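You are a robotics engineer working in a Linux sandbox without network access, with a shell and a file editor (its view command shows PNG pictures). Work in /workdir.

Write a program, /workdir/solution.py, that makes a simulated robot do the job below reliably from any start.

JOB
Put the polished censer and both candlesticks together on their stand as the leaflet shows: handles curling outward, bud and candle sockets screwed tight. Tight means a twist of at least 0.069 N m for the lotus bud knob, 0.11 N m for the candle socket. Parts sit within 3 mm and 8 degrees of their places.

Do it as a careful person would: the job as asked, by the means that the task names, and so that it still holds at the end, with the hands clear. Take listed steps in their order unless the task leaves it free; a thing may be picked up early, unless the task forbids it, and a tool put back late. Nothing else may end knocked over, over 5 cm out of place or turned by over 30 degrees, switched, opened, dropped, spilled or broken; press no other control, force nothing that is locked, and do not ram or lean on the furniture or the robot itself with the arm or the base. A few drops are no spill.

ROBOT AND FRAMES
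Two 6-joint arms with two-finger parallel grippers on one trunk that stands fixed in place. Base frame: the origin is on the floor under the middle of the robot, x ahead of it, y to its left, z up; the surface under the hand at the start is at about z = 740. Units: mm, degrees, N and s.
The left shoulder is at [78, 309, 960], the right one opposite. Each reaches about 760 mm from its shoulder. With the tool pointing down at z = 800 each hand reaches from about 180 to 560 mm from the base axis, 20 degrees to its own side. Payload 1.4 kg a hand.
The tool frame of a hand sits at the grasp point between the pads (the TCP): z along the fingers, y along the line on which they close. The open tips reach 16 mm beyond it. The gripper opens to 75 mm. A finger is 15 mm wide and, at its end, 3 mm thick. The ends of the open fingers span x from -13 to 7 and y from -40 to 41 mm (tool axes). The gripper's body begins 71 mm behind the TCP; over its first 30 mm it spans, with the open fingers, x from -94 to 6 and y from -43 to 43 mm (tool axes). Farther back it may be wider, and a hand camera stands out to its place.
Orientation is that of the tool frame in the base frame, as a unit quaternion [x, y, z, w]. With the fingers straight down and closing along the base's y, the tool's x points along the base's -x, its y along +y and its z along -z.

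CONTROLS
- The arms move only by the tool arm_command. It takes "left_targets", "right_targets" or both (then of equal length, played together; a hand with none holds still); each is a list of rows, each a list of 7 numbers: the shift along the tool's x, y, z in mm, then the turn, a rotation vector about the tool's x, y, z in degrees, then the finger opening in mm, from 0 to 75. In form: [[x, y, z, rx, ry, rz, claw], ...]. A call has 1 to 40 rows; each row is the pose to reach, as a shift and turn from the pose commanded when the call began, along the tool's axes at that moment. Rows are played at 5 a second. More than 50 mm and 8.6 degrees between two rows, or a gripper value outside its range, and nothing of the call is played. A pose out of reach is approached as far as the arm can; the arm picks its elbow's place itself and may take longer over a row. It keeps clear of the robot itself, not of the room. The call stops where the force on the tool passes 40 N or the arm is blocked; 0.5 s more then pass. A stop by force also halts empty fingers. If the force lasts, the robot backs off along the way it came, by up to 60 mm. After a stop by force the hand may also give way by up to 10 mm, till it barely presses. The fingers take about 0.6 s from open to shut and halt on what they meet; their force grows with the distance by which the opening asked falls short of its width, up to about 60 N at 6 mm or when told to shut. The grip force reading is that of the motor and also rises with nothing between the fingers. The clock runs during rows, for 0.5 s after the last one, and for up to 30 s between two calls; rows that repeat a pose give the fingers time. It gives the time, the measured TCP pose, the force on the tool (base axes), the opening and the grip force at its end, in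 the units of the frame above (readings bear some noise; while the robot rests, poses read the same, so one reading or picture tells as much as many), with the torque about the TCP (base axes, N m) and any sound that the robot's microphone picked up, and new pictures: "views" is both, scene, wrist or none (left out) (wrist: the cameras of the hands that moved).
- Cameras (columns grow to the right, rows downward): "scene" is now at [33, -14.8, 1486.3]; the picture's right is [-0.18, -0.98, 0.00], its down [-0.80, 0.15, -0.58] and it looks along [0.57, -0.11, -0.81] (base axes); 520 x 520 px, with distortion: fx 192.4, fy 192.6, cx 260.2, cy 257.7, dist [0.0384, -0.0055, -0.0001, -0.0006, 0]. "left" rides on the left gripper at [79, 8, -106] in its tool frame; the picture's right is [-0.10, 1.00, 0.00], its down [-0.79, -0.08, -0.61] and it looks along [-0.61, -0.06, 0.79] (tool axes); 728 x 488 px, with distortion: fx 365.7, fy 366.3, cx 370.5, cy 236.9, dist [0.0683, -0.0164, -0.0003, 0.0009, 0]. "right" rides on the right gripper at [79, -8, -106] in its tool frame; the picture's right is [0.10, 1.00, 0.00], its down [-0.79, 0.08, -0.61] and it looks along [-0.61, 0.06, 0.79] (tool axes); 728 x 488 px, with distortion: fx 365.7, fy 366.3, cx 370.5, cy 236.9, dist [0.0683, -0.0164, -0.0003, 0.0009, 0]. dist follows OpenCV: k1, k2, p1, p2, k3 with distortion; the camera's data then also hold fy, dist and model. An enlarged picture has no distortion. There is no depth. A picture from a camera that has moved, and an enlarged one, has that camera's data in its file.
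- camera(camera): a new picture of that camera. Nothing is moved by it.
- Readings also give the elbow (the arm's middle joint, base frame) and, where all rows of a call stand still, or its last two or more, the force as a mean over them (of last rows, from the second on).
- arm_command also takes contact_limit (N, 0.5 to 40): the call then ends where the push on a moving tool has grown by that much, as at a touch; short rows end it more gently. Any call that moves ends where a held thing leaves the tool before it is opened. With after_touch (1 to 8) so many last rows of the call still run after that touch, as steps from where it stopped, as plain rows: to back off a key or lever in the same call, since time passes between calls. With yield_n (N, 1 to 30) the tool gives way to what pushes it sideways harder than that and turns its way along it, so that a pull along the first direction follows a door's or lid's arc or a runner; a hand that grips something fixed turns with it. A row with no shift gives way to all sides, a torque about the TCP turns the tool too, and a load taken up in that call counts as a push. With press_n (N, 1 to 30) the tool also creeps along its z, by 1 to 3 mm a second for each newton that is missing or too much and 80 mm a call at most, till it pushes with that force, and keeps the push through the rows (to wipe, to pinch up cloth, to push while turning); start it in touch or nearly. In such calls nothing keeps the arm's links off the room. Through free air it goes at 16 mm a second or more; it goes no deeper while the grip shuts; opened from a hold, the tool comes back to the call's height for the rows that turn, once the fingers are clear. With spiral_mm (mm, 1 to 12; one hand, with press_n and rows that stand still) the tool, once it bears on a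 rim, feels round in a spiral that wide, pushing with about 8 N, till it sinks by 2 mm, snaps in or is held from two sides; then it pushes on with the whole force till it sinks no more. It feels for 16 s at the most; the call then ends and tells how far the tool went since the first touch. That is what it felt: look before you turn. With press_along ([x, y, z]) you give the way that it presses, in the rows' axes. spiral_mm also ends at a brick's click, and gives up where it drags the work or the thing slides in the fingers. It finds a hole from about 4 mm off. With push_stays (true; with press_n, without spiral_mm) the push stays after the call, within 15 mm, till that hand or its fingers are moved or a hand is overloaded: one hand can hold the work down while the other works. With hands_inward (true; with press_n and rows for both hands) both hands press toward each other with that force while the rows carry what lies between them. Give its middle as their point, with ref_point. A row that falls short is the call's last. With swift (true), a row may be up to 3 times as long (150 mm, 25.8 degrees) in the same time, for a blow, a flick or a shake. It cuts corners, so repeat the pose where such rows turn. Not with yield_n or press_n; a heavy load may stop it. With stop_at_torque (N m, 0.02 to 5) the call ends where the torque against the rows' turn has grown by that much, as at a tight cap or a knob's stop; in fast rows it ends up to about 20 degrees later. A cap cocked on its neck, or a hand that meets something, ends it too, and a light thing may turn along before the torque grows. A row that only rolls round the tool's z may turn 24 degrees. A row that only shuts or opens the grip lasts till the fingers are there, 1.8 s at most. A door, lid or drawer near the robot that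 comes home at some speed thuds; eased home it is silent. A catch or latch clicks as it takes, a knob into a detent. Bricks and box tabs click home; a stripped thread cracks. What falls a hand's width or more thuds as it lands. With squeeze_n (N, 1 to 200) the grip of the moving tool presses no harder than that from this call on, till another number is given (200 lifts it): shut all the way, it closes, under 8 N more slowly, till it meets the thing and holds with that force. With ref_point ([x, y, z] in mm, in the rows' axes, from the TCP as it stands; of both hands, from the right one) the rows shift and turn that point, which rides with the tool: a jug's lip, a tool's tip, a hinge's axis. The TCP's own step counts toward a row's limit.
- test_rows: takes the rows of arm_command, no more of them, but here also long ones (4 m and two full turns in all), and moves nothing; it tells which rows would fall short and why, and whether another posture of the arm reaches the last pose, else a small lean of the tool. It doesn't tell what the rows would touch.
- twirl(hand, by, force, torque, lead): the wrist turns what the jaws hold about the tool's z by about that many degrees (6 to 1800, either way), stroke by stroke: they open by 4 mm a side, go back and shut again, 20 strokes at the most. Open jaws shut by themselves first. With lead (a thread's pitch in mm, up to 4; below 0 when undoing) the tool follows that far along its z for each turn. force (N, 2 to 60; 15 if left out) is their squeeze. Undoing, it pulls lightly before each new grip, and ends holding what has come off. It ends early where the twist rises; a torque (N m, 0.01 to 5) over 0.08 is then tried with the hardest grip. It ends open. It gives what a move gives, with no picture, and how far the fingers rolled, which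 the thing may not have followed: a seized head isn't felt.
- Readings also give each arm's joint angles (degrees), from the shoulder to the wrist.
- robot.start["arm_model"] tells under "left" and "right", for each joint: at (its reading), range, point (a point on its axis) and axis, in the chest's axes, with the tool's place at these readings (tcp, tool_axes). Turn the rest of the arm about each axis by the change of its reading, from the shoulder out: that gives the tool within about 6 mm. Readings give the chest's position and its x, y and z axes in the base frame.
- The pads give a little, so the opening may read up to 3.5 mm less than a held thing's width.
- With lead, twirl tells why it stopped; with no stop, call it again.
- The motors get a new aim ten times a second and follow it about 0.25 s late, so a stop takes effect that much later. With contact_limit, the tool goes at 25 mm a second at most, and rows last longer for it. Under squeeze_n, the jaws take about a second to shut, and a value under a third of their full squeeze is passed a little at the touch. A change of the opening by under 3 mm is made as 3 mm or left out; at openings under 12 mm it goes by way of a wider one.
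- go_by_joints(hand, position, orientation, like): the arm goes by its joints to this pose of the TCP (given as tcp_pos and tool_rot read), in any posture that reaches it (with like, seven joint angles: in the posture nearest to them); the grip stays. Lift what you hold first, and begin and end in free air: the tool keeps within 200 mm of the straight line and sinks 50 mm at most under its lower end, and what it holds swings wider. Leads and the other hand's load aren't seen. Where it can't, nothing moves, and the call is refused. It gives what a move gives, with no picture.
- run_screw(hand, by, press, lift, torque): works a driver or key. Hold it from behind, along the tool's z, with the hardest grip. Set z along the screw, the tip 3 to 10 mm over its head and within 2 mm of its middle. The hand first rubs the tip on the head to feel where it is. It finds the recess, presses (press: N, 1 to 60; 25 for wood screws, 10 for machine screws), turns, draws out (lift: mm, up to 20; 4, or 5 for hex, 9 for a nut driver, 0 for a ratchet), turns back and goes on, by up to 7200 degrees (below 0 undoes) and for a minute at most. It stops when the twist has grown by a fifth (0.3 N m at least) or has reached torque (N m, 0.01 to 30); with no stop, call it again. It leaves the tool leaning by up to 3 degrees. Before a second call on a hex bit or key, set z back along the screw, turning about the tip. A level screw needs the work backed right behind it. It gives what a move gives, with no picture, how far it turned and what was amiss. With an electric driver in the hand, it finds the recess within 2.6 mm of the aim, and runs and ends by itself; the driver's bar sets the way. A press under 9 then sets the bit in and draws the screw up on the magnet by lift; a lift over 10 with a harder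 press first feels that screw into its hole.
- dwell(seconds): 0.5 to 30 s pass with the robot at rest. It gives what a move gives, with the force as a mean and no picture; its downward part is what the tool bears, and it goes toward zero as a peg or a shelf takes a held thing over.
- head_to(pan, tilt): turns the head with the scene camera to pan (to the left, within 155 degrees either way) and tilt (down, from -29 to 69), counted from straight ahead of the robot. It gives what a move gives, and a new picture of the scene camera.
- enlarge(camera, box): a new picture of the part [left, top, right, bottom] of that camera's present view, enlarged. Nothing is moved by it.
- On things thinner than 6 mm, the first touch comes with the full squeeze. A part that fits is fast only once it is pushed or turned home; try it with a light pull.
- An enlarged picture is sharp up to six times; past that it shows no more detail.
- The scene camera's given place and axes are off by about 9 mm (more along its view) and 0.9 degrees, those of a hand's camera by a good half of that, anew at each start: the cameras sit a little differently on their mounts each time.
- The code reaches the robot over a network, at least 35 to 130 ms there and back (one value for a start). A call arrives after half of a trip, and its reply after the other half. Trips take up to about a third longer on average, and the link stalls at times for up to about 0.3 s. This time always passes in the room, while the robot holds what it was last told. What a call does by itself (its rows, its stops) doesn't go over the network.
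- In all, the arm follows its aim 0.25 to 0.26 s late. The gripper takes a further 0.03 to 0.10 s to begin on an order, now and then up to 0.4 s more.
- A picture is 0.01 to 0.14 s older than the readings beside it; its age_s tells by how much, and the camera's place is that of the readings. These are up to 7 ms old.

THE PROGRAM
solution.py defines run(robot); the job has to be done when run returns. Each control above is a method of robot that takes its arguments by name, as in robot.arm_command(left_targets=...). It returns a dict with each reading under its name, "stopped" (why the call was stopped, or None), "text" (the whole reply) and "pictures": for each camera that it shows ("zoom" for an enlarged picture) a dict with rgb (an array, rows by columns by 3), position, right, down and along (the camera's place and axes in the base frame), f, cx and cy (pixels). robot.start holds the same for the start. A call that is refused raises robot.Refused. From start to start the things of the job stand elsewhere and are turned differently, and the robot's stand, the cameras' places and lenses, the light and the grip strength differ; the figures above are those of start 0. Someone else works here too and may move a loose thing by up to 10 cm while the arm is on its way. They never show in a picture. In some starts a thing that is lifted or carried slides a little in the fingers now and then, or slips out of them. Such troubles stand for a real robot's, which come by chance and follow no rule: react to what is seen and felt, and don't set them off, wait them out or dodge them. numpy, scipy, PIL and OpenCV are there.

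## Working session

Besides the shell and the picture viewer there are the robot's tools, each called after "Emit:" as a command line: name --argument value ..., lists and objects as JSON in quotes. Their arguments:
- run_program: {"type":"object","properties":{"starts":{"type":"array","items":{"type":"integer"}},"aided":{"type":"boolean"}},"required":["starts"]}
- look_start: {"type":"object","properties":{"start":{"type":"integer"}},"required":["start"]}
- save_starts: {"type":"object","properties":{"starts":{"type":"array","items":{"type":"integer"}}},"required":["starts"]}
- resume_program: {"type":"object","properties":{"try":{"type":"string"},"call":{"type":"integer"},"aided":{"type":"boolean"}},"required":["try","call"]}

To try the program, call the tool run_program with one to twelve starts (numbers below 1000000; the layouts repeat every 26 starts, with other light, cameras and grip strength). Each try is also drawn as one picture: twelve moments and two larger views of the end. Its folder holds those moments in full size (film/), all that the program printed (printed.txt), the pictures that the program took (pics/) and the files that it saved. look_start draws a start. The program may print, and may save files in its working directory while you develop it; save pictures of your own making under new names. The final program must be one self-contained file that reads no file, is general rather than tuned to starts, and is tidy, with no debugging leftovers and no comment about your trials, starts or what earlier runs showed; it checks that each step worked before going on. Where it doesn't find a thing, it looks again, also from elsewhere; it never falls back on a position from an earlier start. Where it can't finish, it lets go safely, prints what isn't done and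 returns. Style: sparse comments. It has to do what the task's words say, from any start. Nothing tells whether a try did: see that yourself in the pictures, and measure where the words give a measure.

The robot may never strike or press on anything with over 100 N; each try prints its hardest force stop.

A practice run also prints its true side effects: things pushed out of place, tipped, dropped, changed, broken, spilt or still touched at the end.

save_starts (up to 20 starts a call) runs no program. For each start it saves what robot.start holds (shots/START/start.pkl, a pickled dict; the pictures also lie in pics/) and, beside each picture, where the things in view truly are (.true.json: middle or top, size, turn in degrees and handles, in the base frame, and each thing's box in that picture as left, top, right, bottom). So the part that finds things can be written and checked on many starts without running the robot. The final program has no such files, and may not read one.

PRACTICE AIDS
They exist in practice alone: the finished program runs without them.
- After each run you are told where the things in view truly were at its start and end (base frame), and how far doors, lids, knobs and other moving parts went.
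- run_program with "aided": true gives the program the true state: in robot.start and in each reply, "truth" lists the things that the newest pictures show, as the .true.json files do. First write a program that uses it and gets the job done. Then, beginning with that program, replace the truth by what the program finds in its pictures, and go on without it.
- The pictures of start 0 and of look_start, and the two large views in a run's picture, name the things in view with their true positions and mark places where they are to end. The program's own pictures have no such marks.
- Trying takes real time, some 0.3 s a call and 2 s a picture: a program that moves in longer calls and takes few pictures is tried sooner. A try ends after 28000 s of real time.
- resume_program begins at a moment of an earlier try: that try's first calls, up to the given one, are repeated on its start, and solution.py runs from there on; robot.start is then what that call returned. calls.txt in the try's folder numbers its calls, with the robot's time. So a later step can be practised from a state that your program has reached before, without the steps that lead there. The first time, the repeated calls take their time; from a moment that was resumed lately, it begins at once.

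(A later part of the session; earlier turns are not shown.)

```bash
cd /workdir && cat src/a_base.py src/b_shapes.py
```

```text
"""Assembles the brass censer set on its stand in the leaflet's order.

The scene camera maps the table; outlines of the known parts are fitted to the hand cameras' pictures,
which calibrates the arms and guides each part to its seat. Units: mm, degrees.
"""
from collections import Counter, namedtuple
from contextlib import suppress
from copy import copy
from functools import cache
from itertools import product

import cv2
import numpy as np
from scipy.linalg import block_diag
from scipy.optimize import linear_sum_assignment
from scipy.spatial import cKDTree
from scipy.spatial.transform import Rotation

TABLE = 740.0
SIDE = {'left': 1, 'right': -1}
inv, norm = np.linalg.inv, np.linalg.norm


class Trouble(Exception):
    """A step did not work out as planned."""


# ---------------------------------------------------------------- poses

def turn(i, j, angle):
    a = np.radians(angle)
    T = np.zeros(np.shape(a) + (4, 4)) + np.eye(4)
    T[..., i, i] = T[..., j, j] = np.cos(a)
    T[..., j, i], T[..., i, j] = np.sin(a), -np.sin(a)
    return T


def rx(angle):
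    return turn(1, 2, angle)


def ry(angle):
    return turn(2, 0, angle)


def rz(angle):
    return turn(0, 1, angle)


def shift(x=0, y=0, z=0):
    T = np.zeros(np.broadcast(x, y, z).shape + (4, 4)) + np.eye(4)
    T[..., 0, 3], T[..., 1, 3], T[..., 2, 3] = x, y, z
    return T


def pose(position, rotation):
    T = shift(*position)
    T[:3, :3] = rotation.as_matrix()
    return T


def apply(T, X):
    return X @ np.swapaxes(T[..., :3, :3], -1, -2) + (T[..., None, :3, 3] if T.ndim > 2 else T[:3, 3])


def nudge(T, d, about=None):
    """T shifted by d[:3] and turned by the rotation vector d[3:] about a point, its own origin by default."""
    about = T[:3, 3] if about is None else about
    return pose(about + d[:3], Rotation.from_rotvec(d[3:], degrees=True)) @ shift(*-about) @ T


def between(A, B):
    """The nudge that takes A to B."""
    R = Rotation.from_matrix(B[..., :3, :3] @ np.swapaxes(A[..., :3, :3], -1, -2))
    return np.concatenate([(B - A)[..., :3, 3], R.as_rotvec(degrees=True)], -1)


def spread(sigma, axes=np.eye(4)):
    """Covariance of a nudge whose deviations are given along the axes of a pose."""
    A = block_diag(axes[:3, :3], axes[:3, :3]) * sigma
    return A @ A.T


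def unit(v):
    return v / (norm(v, axis=-1, keepdims=True) + 1e-12)


def wrap(angle, period=360):
    return (angle + period / 2) % period - period / 2


def yaw(T):
    return np.degrees(np.arctan2(-T[..., 0, 1], T[..., 1, 1]))


def tilt(T):
    return np.degrees(np.arccos(np.clip(T[..., 2, 2], -1, 1)))
# ---------------------------------------------------------------- shapes

def lathe(profile, x=0, y=0):
    n = 48 if max(r for r, _ in profile) > 13 else 28
    a = np.arange(n) * 2 * np.pi / n
    return np.array([np.c_[x + r * np.cos(a), y + r * np.sin(a), np.full(n, z)] for r, z in profile])


def boxes(rings):
    return np.array([[[x1, y0, z], [x1, y1, z], [x0, y1, z], [x0, y0, z]] for x0, x1, y0, y1, z in rings], float)


def slab(profile, x=0):
    return boxes([(x - a, x + a, -b, b, z) for a, b, z in profile])


def plate(profile, half):
    return boxes([(x0, x1, -half, half, z) for x0, x1, z in profile])


class Shape:
    """A solid made of lofts (stacks of rings); a loft that runs downward is a hole."""

    def __init__(self, lofts, colour='brass', steel=(), step=1.2, cell=.5, crease=33):
        self.solids = [L for L in lofts if L[-1, 0, 2] > L[0, 0, 2]]
        self.colour, self.cell = colour, cell
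        self.corners = np.concatenate([L.reshape(-1, 3) for L in self.solids])
        self.lo, self.hi = self.corners.min(0), self.corners.max(0)
        self.mid = (self.lo + self.hi) / 2
        self.radius = norm(self.corners - self.mid, axis=1).max()
        self._sample_edges(lofts, steel, step, crease)
        self._fill(lofts)
        self._sample_skin()

    def _sample_edges(self, lofts, steel, step, crease):
        rows, tinted = [], []
        for i, L in enumerate(lofts):
            hole, ahead = L[-1, 0, 2] < L[0, 0, 2], np.roll(L, -1, 1)
            faces = unit(np.cross(ahead[:-1] - L[1:], ahead[1:] - L[:-1]))
            up = np.zeros_like(faces[:1]) + [0, 0, 1]
            capped = np.concatenate([up if hole else -up, faces, up])
            rings = np.stack([L, ahead, capped[:-1], capped[1:]], 2).reshape(-1, 4, 3)
            seams = np.stack([L[:-1], L[1:], faces, np.roll(faces, 1, 1)], 2).reshape(-1, 4, 3)
            rows += [rings, seams]
            tinted += [not hole and i not in steel] * (len(rings) + len(seams))
        E = np.concatenate(rows)
        length = norm(E[:, 1] - E[:, 0], axis=1)
        n = np.maximum(1, np.round(length / step)).astype(int)
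        i = np.repeat(np.arange(len(E)), n)
        t = (np.arange(len(i)) - np.repeat(np.cumsum(n) - n, n) + .5) / n[i]
        self.points = E[i, 0] + (E[i, 1] - E[i, 0]) * t[:, None]
        self.tangent, self.face_a, self.face_b = unit(E[i, 1] - E[i, 0]), E[i, 2], E[i, 3]
        self.length, self.tinted = (length / n)[i], np.array(tinted)[i]
        self.sharp = (self.face_a * self.face_b).sum(1) < np.cos(np.radians(crease))

    def _fill(self, lofts):
        self.origin = self.lo - 2 * self.cell
        grid = np.zeros(np.ceil((self.hi - self.lo) / self.cell).astype(int)[::-1] + 5, np.uint8)
        for L in lofts:
            hole = L[-1, 0, 2] < L[0, 0, 2]
            L = L[::-1] if hole else L
            z, inset = L[:, 0, 2], (-1 if hole else .8) * self.cell
            for k, layer in enumerate(grid):
                h = self.origin[2] + k * self.cell
                if z[0] + inset <= h <= z[-1] - inset:
                    u = np.interp(h, z, np.arange(len(z)))
                    j = min(int(u), len(z) - 2)
                    ring = (L[j] + (L[j + 1] - L[j]) * (u - j) - self.origin)[:, :2] / self.cell
                    cv2.fillPoly(layer, [np.round(ring * 16).astype(np.int32)], int(not hole), shift=4)
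        self.grid = np.array([cv2.erode(layer, np.ones((3, 3))) for layer in grid], bool)

    def _sample_skin(self):
        padded = np.pad(self.grid, 1)
        inner = np.logical_and.reduce([np.roll(padded, s, a) for s in (-1, 1) for a in range(3)])[1:-1, 1:-1, 1:-1]
        X = np.r_[self.points, np.argwhere(self.grid & ~inner)[:, ::-1] * self.cell + self.origin]
        self.skin, self.rough = (X[np.unique(np.floor(X / d), axis=0, return_index=True)[1]]
                                 for d in (max(3, 2 * self.cell), 9))

    def hides(self, T, X, eye):
        """Which of the points X the shape, standing at T, hides from the eye."""
        X = (X - T[:3, 3]) @ T[:3, :3]
        ray = (eye - T[:3, 3]) @ T[:3, :3] - X
        far = norm(ray, axis=1)
        ray = ray / far[:, None] + 1e-9
        a, b = (self.lo - X) / ray, (self.hi - X) / ray
        t0 = np.maximum(np.minimum(a, b).max(1), 2.4 * self.cell)
        t1 = np.minimum(np.maximum(a, b).min(1), far)
        hidden = t1 > t0
        t = t0[hidden, None] + (t1 - t0)[hidden, None] * np.linspace(0, 1, 48) ** 1.3
        at = (X[hidden, None] + ray[hidden, None] * t[..., None] - self.origin) / self.cell + .5
        at = np.clip(at.astype(np.int32), 0, np.array(self.grid.shape[::-1]) - 1)
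        hidden[hidden] = self.grid[at[..., 2], at[..., 1], at[..., 0]].any(1)
        return hidden


LEGS = [(x, y) for x in (-21, 21) for y in (-14, 14)]
EAR, RECESS, HOLES = 44.2, 115, (-28, 28)
SHAPES = {
    'stand': Shape([slab([(155, 48, 0), (155, 48, 25)]), slab([(36.6, 26.6, 25), (36.6, 26.6, 19)])]
                   + [lathe([(26.7, 25), (26.7, 19)], x) for x in (-RECESS, RECESS)], 'wood', step=2.5, cell=1),
    'block': Shape([slab([(60, 35, 0), (60, 35, 22)])] + [slab([(3.4, 3.4, 22), (3.4, 3.4, 9)], x) for x in HOLES],
                   'wood', step=2, cell=1),
    'leaflet': Shape([boxes([(-211, 211, -91, -80, 0), (-211, 211, 91, 102, 266)])], 'paper', step=6, cell=3),
    'plinth': Shape([slab([(35, 25, 0), (36, 26, 1), (36, 26, 12), (35.4, 25.4, 12.7)]),
                     slab([(33, 24, 12.7), (33, 24, 22)])] + [lathe([(5.15, 22), (5.15, 15)], *p) for p in LEGS]),
    'bowl': Shape([lathe([(14.6, 17.9), (32.7, 28.8), (36.5, 37.8), (36.5, 43.6), (33.9, 51.9), (27.4, 58.1),
                          (27, 68.8)])]
                  + [lathe([(2, 0), (3.9, 1.4), (3.9, 10.6), (7, 21.5), (7, 24)], *p) for p in LEGS]
                  + [slab([(11.5, 6.9, 36.7), (11.5, 6.9, 53.3)], x) for x in (-44.5, 44.5)]
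                  + [lathe([(23.9, 68.8), (23.9, 30)])]
                  + [slab([(3.4, 3.35, 53.3), (3.4, 3.35, 40.3)], x) for x in (-EAR, EAR)]),
    'lid': Shape([lathe([(21.5, 0), (23.4, 2), (23.4, 6.5)]),
                  lathe([(28, 6), (28, 15), (22, 22), (10, 27), (2.5, 27.7)]),
                  lathe([(2.5, 27.4), (2.5, 35.6), (1.5, 36.6)])], steel=[2]),
    'bud': Shape([lathe([(8.6, 0), (10, 3.6), (10, 14.3), (6.2, 23.2), (.8, 30.5)]),
                  lathe([(2.8, 11), (2.8, 1), (3.8, 0)])], step=.8),
    'handle': Shape([slab([(2.2, 2.2, 0), (3, 3, 1.5), (3, 3, 12)]),
                     plate([(-7.5, 7.5, 12.3), (-5.5, 5.5, 38), (-1.4, 11, 46), (3, 17.5, 54.5), (16, 17.5, 57.2)], 3),
                     plate([(17.5 - 6.3 * np.cos(a), 17.5 + 6.3 * np.cos(a), 51 + 6.3 * np.sin(a))
                            for a in np.linspace(-1.4, 1.4, 9)], 3.4)], step=.8),
    'foot': Shape([lathe([(25, 0), (26, 1), (26, 15), (15, 21), (9, 28.5), (11, 33.3)]),
                   lathe([(3, 33.3), (3, 107.3), (1.8, 108.5)])], steel=[1]),
    'stem': Shape([lathe([(11.5, 0), (11.5, 4), (7, 8), (7.5, 13), (12, 21), (12, 34), (7.5, 42), (7, 47), (11.5, 51),
                          (11.5, 55)]), lathe([(4.8, 55), (3.6, 54), (3.6, 0)])]),
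    'dish': Shape([lathe([(22, 0), (28, 4), (28, 13)]), lathe([(26, 13), (26, 4), (20, 3.5)]),
                   lathe([(10, 3.5), (10, 10)]), lathe([(3.6, 10), (3.6, 0)])]),
    'socket': Shape([lathe([(9, 0), (11, 5), (11, 27), (12.5, 30)]), lathe([(8, 30), (8, 15)]),
                     lathe([(3.3, 11), (3.3, 1), (4.4, 0)])], step=.8),
}
NEEDED = Counter(stand=1, block=1, leaflet=1, plinth=1, bowl=1, lid=1, bud=1, handle=2, foot=2, stem=2, dish=2,
                 socket=2)
ROUND = {'lid', 'bud', 'foot', 'stem', 'dish', 'socket'}
FALLEN = {'bud': [ry(90), ry(113)], 'socket': [ry(87), ry(180)], 'stem': [ry(90)], 'handle': [rx(90), rx(-90)]}

# A finger's sections from its root to its tip: z, back x, front x, inner y, outer y.
FINGER = np.array([(-71, -94, 8, 2.5, 28), (-44, -58.9, 7.2, 2.5, 18.4), (-29.7, -42.2, 7.2, .7, 12.5),
                   (-13.1, -28.8, 6.8, 0, 6.2), (14, -9.1, 6.1, 0, 1.9), (16, -4.6, 3.8, 0, .7)])


def finger_loft(side, gap=0, grow=0):
    rings = [[(front + grow, inner - grow, z), (front + grow, outer + grow, z),
              (back - grow, (outer if z > 0 else .7 * outer) + grow, z), (back - grow, inner - grow, z)][::side]
             for z, back, front, inner, outer in FINGER]
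    L = (np.array(rings) + [0, gap / 2, 0]) * [1, side, 1]
    L[-1, :, 2] += grow
    return L


FINGER_SHAPES = {side: Shape([finger_loft(side, grow=.8)], None, step=4, cell=1) for side in (1, -1)}
PALM_SHAPE = Shape([slab([(55, 100, -110), (55, 100, -58)], -42)], None, step=20, cell=4)


class Body:
    """A shape at a pose. With a covariance, a fit may move it; it also follows its base."""

    def __init__(self, shape, T, cov=None, base=None):
        self.shape, self.T, self.cov, self.base = shape, T, cov, base
        self.score = self.seen = self.contrast = 0

    @property
    def centre(self):
        return apply(self.T, self.shape.mid)

    def chain(self):
        """The body and all that it rests on."""
        return [self] + (self.base.chain() if self.base else [])


class Thing(Body):
    def __init__(self, kind, T):
        super().__init__(SHAPES[kind], T)
        self.kind, self.home = kind, kind == 'stand'


def resting(kind, T, height=TABLE):
    """T, raised or lowered till the shape stands on a level surface."""
    return shift(z=height - apply(T, SHAPES[kind].corners)[:, 2].min()) @ T


# The leaflet's steps: a part, what it goes on, its places there and how deep it sinks into them.
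STEPS = {'plinth': ('stand', [shift(z=19)], 6), 'bowl': ('plinth', [shift(z=15)], 7), 'lid': ('bowl', [shift(z=62.8)], 6),
         'bud': ('lid', [shift(z=27.4)], 9.2), 'handle': ('bowl', [rz(a) @ shift(EAR, 0, 41.3) for a in (0, 180)], 12),
         'foot': ('stand', [shift(x, 0, 19) for x in (-RECESS, RECESS)], 6), 'stem': ('foot', [shift(z=33.3)], 75.2),
         'dish': ('foot', [shift(z=88.3)], 20.2), 'socket': ('foot', [shift(z=98.3)], 10.2)}


class Seat(namedtuple('Seat', 'base T depth')):
    @property
    def pose(self):
        return self.base.T @ self.T


def occupant(things, seat):
    return next((t for t in things if t.base is seat.base and norm((t.T - seat.pose)[:3, 3]) < 7), None)


def open_seats(things, kind):
    """The seats that still lack their part, from right to left."""
    base_kind, places, depth = STEPS[kind]
    seats = [Seat(t, T, depth) for t in things if t.kind == base_kind and t.home for T in places]
    return sorted((s for s in seats if not getattr(occupant(things, s), 'home', False)), key=lambda s: s.pose[1, 3])


def handle_stations(things):
    """Every way in which a handle can stand in the block or in an ear of the bowl."""
    holes = {'block': [shift(x, 0, 10) for x in HOLES], 'bowl': STEPS['handle'][1]}
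    return [Seat(t, T @ rz(a), 12) for t in things if t.kind == 'block' or t.home
            for T in holes.get(t.kind, ()) for a in range(0, 360, 90)]
```

```bash
cd /workdir && cat src/c_vision.py
```

```text
# ---------------------------------------------------------------- pictures

def camera_pose(pic):
    return pose(pic['position'], Rotation.from_matrix(np.c_[pic['right'], pic['down'], pic['along']]))


def stitch(pics):
    """One picture out of enlargements that share their viewpoint."""
    f = min(p['f'] for p in pics)
    ends = np.array([(np.array([(0, 0), p['rgb'].shape[1::-1]]) - (p['cx'], p['cy'])) / p['f'] for p in pics])
    lo, hi = ends[:, 0].min(0), ends[:, 1].max(0)
    size, centre = tuple(int(v) for v in (hi - lo) * f), -lo * f
    total = 0
    for p in pics:
        k = f / p['f']
        ramps = [np.minimum(np.arange(n) + 1, n - np.arange(n)).clip(0, 30) for n in p['rgb'].shape[:2]]
        weight = np.minimum.outer(*ramps)[..., None] ** 2
        place = np.array([[k, 0, centre[0] - k * p['cx']], [0, k, centre[1] - k * p['cy']]])
        total = total + cv2.warpAffine(np.dstack([p['rgb'] * weight, weight]).astype(np.float32), place, size)
    rgb = (total[..., :3] / np.maximum(total[..., 3:], 1e-3)).round().astype(np.uint8)
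    return dict(pics[0], rgb=rgb, f=f, cx=centre[0], cy=centre[1])


class View:
    """A picture without distortion and the pose T of its camera."""

    def __init__(self, pic, T=None):
        self.rgb, self.f, self.c = pic['rgb'], pic['f'], np.array([pic['cx'], pic['cy']])
        if 'dist' in pic:
            K, plain = (np.array([[self.f, 0, self.c[0]], [0, fy, self.c[1]], [0, 0, 1]]) for fy in (pic['fy'], self.f))
            self.rgb = cv2.undistort(self.rgb, K, np.array(pic['dist']), None, plain)
        self.T = camera_pose(pic) if T is None else T
        self.size = np.array(self.rgb.shape[1::-1])
        self.valid = cv2.erode(self.rgb.any(2).astype(np.uint8), np.ones((9, 9)), borderValue=0) > 0
        self._levels, self._masks = {}, None

    def level(self, blur):
        if blur not in self._levels:
            self._levels[blur] = np.log(cv2.GaussianBlur(self.rgb.astype(np.float32), (0, 0), blur) + 25)
        return self._levels[blur]

    def mask(self, colour):
        if self._masks is None:
            L = np.log(cv2.GaussianBlur(self.rgb.astype(np.float32), (0, 0), 1) + 6)
            red, warm = L[..., 0] - L[..., 1], L[..., 1] - L[..., 2]
            blue = (red + warm < -.12) & (warm < 0)
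            if blue.mean() > .05:
                red = red - np.clip(np.median(red[blue]) + .15, -.08, .08)
                warm = warm - np.clip(np.median(warm[blue]) + .13, -.08, .08)
            brass = (warm > .28 + .8 * np.maximum(red, 0)) & (red > -.15)
            masks = dict(table=(red + warm < -.13) & (warm < 0), brass=brass, wood=(red > .17) & (warm < .1 + .9 * red))
            masks['paper'] = ~masks['table'] & ~masks['wood'] & (L[..., 1] > 4.3)
            self._masks = {k: cv2.morphologyEx(m.astype(np.uint8), cv2.MORPH_CLOSE, np.ones((3, 3)))
                           for k, m in masks.items()}
        return self._masks[colour]

    def local(self, X):
        return (X - self.T[:3, 3]) @ self.T[:3, :3]

    def project(self, X):
        X = self.local(X)
        return self.f * X[..., :2] / np.maximum(X[..., 2:], 1) + self.c

    def on_level(self, u, height):
        ray = self.T[:3, :3] @ np.r_[(u - self.c) / self.f, 1]
        return self.T[:3, 3] + ray * (height - self.T[2, 3]) / min(ray[2], -1e-3)

    def paint(self, image, body, origin=0, scale=1, value=1):
        for L in body.shape.solids:
            X = apply(body.T, L)
            if self.local(X)[..., 2].min() > 10:
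                u = np.round(((self.project(X) - origin + .5) / scale - .5) * 16).astype(np.int32)
                for j in range(len(L) - 1):
                    cv2.fillConvexPoly(image, cv2.convexHull(u[j:j + 2].reshape(-1, 2)), value, shift=4)
        return image


def read_at(image, u):
    u = u.astype(np.float32).reshape(len(u), -1, 2)
    return cv2.remap(image, u[..., 0], u[..., 1], cv2.INTER_LINEAR, borderMode=cv2.BORDER_REPLICATE)


# ---------------------------------------------------------------- fitting shapes to pictures

Outline = namedtuple('Outline', 'X u normal rim spacing')


def outline(view, body, blockers, most=400, border=0):
    """Points on the body's visible edges, with their pixels and outward normals in the picture."""
    shape, eye = body.shape, view.T[:3, 3]
    toward = (eye - body.T[:3, 3]) @ body.T[:3, :3] - shape.points
    a, b = (np.einsum('ij,ij->i', face, toward) > 0 for face in (shape.face_a, shape.face_b))
    k = np.flatnonzero((a != b) | (a & shape.sharp))
    X = apply(body.T, shape.points[k])
    u = view.project(X)
    keep = (view.local(X)[:, 2] > 20) & (u > -border).all(1) & (u < view.size - 1 + border).all(1)
    if not border:
        keep[keep] = view.valid[tuple(u[keep].astype(int).T[::-1])]
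    stride = 1 + keep.sum() // (2 * most)
    k, X = k[keep][::stride], X[keep][::stride]
    sight = unit(body.centre - eye)
    for other in blockers:
        off = other.centre - eye
        if len(k) and norm(np.cross(off, sight)) < other.shape.radius + shape.radius * 1.3:
            keep = ~other.shape.hides(other.T, X, eye)
            k, X = k[keep], X[keep]
    u, R = view.project(X), .1 * body.T[:3, :3].T
    along = view.project(X + shape.tangent[k] @ R) - u
    normal = unit(along[:, ::-1] * [1, -1])
    outward = view.project(X + (shape.face_a + shape.face_b)[k] @ R) - u
    normal *= np.where((outward * normal).sum(1) < 0, -1, 1)[:, None]
    keep = norm(along, axis=1) * view.local(X)[:, 2] / view.f > .025
    spacing = norm(along, axis=1) * 10 * shape.length[k] * stride
    return Outline(X[keep], u[keep], normal[keep], ((a != b) & shape.tinted)[k][keep], spacing[keep])


def edges(view, line, reach):
    """Offsets along each normal, and how much each looks like an edge."""
    step = max(1, round(reach / 16))
    d = np.arange(-np.ceil(reach / step) - 2, np.ceil(reach / step) + 3) * step
    aside = line.normal[:, ::-1] * [-1.5 * step, 1.5 * step]
    rays = [read_at(view.level(.8 * step), (line.u + s * aside)[:, None] + line.normal[:, None] * d[:, None])
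            for s in (-1, 0, 1)]
    mean = sum(rays) / 3
    slope = norm(mean[:, 2:] - mean[:, :-2], axis=2)
    a, b, c = slope[:, :-2], slope[:, 1:-1], slope[:, 2:]
    peak = (b > a) & (b >= c) & (b > .025)
    clean = np.maximum(b - .7 * norm(rays[2] - rays[0], axis=2)[:, 2:-2], 0) ** 2
    offset = d[2:-2] + peak * step * .5 * (a - c) / np.minimum(a - 2 * b + c, -1e-9)
    return offset, peak * clean / (clean + .06 ** 2)


def pixel_rates(view, line, about):
    X = view.local(line.X)
    g = np.c_[line.normal, -(line.normal * X[:, :2]).sum(1) / X[:, 2]] * view.f / X[:, 2:] @ view.T[:3, :3].T
    return np.c_[g, np.radians(np.cross(line.X - about, g))]


def fit(view, bodies, others=(), camera=None, reach=(12, 6, 3)):
    """Moves the free bodies, and the camera if it has a covariance, so that the outlines meet the edges."""
    free = [b for b in bodies if b.cov is not None]
    prior = block_diag(*[inv(c) for c in [np.eye(6) * 1e-9 if camera is None else camera] + [b.cov for b in free]])
    total, H = np.zeros(len(prior)), prior
    for px in reach:
        data = {}
        for body in bodies:
            body.score = body.seen = 0
            line = outline(view, body, [*bodies, *others])
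            if len(line.u) >= 8:
                J = np.zeros((len(line.u), len(prior)))
                J[:, :6] = -pixel_rates(view, line, view.T[:3, 3])
                for i, mover in enumerate(free, 1):
                    if mover in body.chain():
                        J[:, 6 * i:6 * i + 6] = pixel_rates(view, line, mover.T[:3, 3])
                data[body] = (*edges(view, line, px), J, np.minimum(line.spacing / 60, .1), line)
        if not data:
            break
        offset, strength, J, share = (np.concatenate([row[i] for row in data.values()]) for i in range(4))
        d = np.zeros(len(prior))
        for s in np.geomspace(px / 2, max(px / 6, .6), 8):
            miss = offset - (J @ d)[:, None]
            p = strength * np.exp(-.5 * (miss / s) ** 2)
            p *= share[:, None] / (p.sum(1, keepdims=True) + .15) / s ** 2
            H = (J.T * p.sum(1)) @ J + prior
            d = d + np.linalg.solve(H, J.T @ (p * miss).sum(1) - prior @ (total + d))
        total += d
        for body, (offset, strength, J, share, line) in data.items():
            hit = (strength * np.exp(-.5 * (offset - (J @ d)[:, None]) ** 2)).max(1)
            body.score, body.seen = np.average(hit, weights=line.spacing), line.spacing.sum()
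            if body.shape.colour and line.rim.any():
                sides = read_at(view.mask(body.shape.colour), line.u[:, None] + line.normal[:, None] * [[-4], [4]])
                body.fill, body.contrast = sides[line.rim, 0].mean(), (sides[line.rim] @ [1., -1.]).mean()
        view.T = nudge(view.T, d[:6])
        pivots = {b: b.T[:3, 3] for b in free}
        for body in bodies:
            for mover in body.chain():
                if mover in pivots:
                    body.T = nudge(body.T, d[6:].reshape(-1, 6)[free.index(mover)], pivots[mover])
    return inv(H)[:6, :6]


def search(view, bodies, others, cov, about, rng):
    """The common nudge of the bodies, within its covariance, that lays them best over their colours."""
    lines = {b: outline(view, b, [b, *others], 60, view.f * .2) for b in bodies}
    mean, scatter, info = np.zeros(6), 1.5 * cov, inv(cov)
    for n, blur in ((2500, 6), (800, 5), (500, 3), (400, 2), (400, 2)):
        blur *= view.f / 365
        d = rng.multivariate_normal(mean, scatter, n)
        R = Rotation.from_rotvec(d[:, 3:], degrees=True).as_matrix()
        soft = {c: cv2.GaussianBlur((view.mask(c) * view.valid).astype(np.float32), (0, 0), blur)
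                for c in {b.shape.colour for b in bodies}}
        score = -np.einsum('ni,ij,nj->n', d, info, d)
        for body, line in lines.items():
            if line.rim.any():
                u = view.project((line.X[line.rim] - about) @ R.transpose(0, 2, 1) + (about + d[:, :3])[:, None])
                step = line.normal[line.rim] * blur
                gain = read_at(soft[body.shape.colour], u - step) - read_at(soft[body.shape.colour], u + step)
                gain *= ((u > blur * 3) & (u < view.size - blur * 3)).all(2)
                score += gain @ line.spacing[line.rim] * 365 / view.f
        elite = d[np.argsort(-score)[:12]]
        mean, scatter = elite[0], (elite - elite[0]).T @ (elite - elite[0]) / 24 + scatter * .08
    return mean


# ---------------------------------------------------------------- finding things

def level_cov(lateral, turning):
    return spread([lateral, lateral, .2, .2, .2, turning])


def ways_to_rest(kind):
    upright = [0] if kind in ROUND else np.arange(0, 360 if kind == 'leaflet' else 180, 10)
    ways = [] if kind == 'handle' else [rz(upright)]
    ways += [rz([0] if kind in ROUND and tilt(T) > 170 else np.arange(0, 360, 20)) @ T for T in FALLEN.get(kind, ())]
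    return ways


def judge(view, thing, others, blob):
    """Fits a guessed thing and rates it by its edges and by how well it covers its blob."""
    px = view.f / view.local(thing.centre)[2]
    thing.cov = level_cov(8, 12)
    fit(view, [thing], others, reach=np.array([.25, .1, 0, 0]) * px * min(thing.shape.radius, 60) + 3)
    stamp = view.paint(np.zeros_like(blob), thing) * view.valid
    shared, own, whole = (cv2.countNonZero(m) for m in (stamp & blob, stamp, blob))
    thing.rating = .5 * thing.score + shared / max(own, 1) * (shared / whole) ** .7
    return thing


def guesses(view, kind, spot, votes):
    """The placings of a kind of thing near a pixel that gather the most votes."""
    shape = SHAPES[kind]
    spot = view.on_level(spot, TABLE + min(shape.mid[2], 25))
    px = view.f / view.local(spot)[2]
    scale = max(1, round(px * shape.radius / 22))
    half = int(px * shape.radius / scale * 1.15) + 2
    corner = np.round(view.project(spot)) - 2 * half * scale
    place = np.array([[1, 0, -corner[0]], [0, 1, -corner[1]]])
    window = cv2.resize(cv2.warpAffine(votes, place, (4 * half * scale,) * 2), (4 * half,) * 2,
                        interpolation=cv2.INTER_AREA)
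    for way in ways_to_rest(kind):
        found = []
        for R in way:
            thing = Thing(kind, resting(kind, R @ shift(*-shape.mid)))
            thing.T = shift(*(view.on_level(view.project(spot), thing.centre[2]) - thing.centre)) @ thing.T
            stamp = view.paint(np.zeros((2 * half,) * 2, np.float32), thing, corner + half * scale, scale)
            _, gain, _, at = cv2.minMaxLoc(cv2.matchTemplate(window, stamp, cv2.TM_CCORR))
            u = view.project(thing.centre) + (np.array(at) - half) * scale
            thing.T = shift(*(view.on_level(u, thing.centre[2]) - thing.centre)) @ thing.T
            found.append((gain * scale ** 2, thing))
        yield from sorted(found, key=lambda pair: -pair[0])[:4]


def find(view, known, others=()):
    """Things that the picture shows on the table and that are missing from the known ones."""
    blue = cv2.morphologyEx(view.mask('table'), cv2.MORPH_OPEN, np.ones((15, 15)))
    if not blue.any():
        return []
    top = cv2.fillConvexPoly(np.zeros_like(blue), cv2.convexHull(cv2.findNonZero(blue)), 1) * view.valid
    have = list(known)
    for colour in ('paper', 'wood', 'brass', 'brass'):
        if colour == 'brass':
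            have += handles_in_block(view, have)
        slots = [k for k in (NEEDED - Counter(t.kind for t in have)).elements() if SHAPES[k].colour == colour]
        taken = np.zeros_like(top)
        for body in [*others] + [t for t in have if t.shape.colour in (colour, 'paper')]:
            view.paint(taken, body)
        free = top * (1 - cv2.dilate(taken, np.ones((7, 7))))
        mask = view.mask(colour) * free
        against = (free * (1. - mask) * np.where(view.mask('table'), 1, .2)).astype(np.float32)
        mask = cv2.morphologyEx(cv2.morphologyEx(mask, cv2.MORPH_OPEN, np.ones((4, 4))), cv2.MORPH_CLOSE, np.ones((7, 7)))
        n, labels, stats, spots = cv2.connectedComponentsWithStats(mask)
        rows = []
        for i in range(1, n if slots else 0):
            area, px = stats[i, 4], view.f / view.local(view.on_level(spots[i], TABLE))[2]
            if area > {'brass': 150, 'wood': 2000, 'paper': 8000}[colour] * px ** 2:
                blob = (labels == i).astype(np.uint8)
                options = [pair for k in set(slots) for pair in guesses(view, k, spots[i], blob - against)]
                least = max(.6 * max(gain for gain, _ in options), .2 * area)
                rated = [judge(view, t, [*have, *others], blob) for gain, t in options if gain > least]
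                rows.append({t.kind: t for t in sorted(rated, key=lambda t: t.rating)})
        worth = np.array([[max(row[k].rating - .75, 0) ** 2 if k in row else 0 for k in slots] for row in rows])
        for i, j in zip(*linear_sum_assignment(worth, maximize=True)) if rows else ():
            if worth[i, j] and not any(overlap(rows[i][slots[j]], t) for t in have if t.kind != 'leaflet'):
                have.append(rows[i][slots[j]])
                have[-1].alt = {k: round(t.rating, 2) for k, t in rows[i].items()}
    return have[len(known):]


def overlap(a, b):
    if norm(a.centre - b.centre) > a.shape.radius + b.shape.radius:
        return False
    inside = [apply(inv(q.T) @ p.T, p.shape.rough) for p, q in ((a, b), (b, a))]
    return any(((X > q.shape.lo + 1) & (X < q.shape.hi - 1)).all(1).mean() > .25 for X, q in zip(inside, (b, a)))


def handles_in_block(view, have):
    new = []
    for block in (t for t in have if t.kind == 'block'):
        for x in HOLES:
            if sum(t.kind == 'handle' for t in have) + len(new) < NEEDED['handle']:
                ways = [Thing('handle', block.T @ shift(x, 0, 10) @ rz(a)) for a in range(0, 360, 90)]
                for thing in ways:
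                    thing.cov = level_cov(1, 2)
                    fit(view, [thing], have, reach=(4, 3))
                    thing.rating, thing.base = thing.score + .5 * thing.contrast, block
                best = max(ways, key=lambda t: t.rating)
                if best.rating > .55 and not any(overlap(best, t) for t in have if t.kind == 'handle'):
                    new.append(best)
    return new
```

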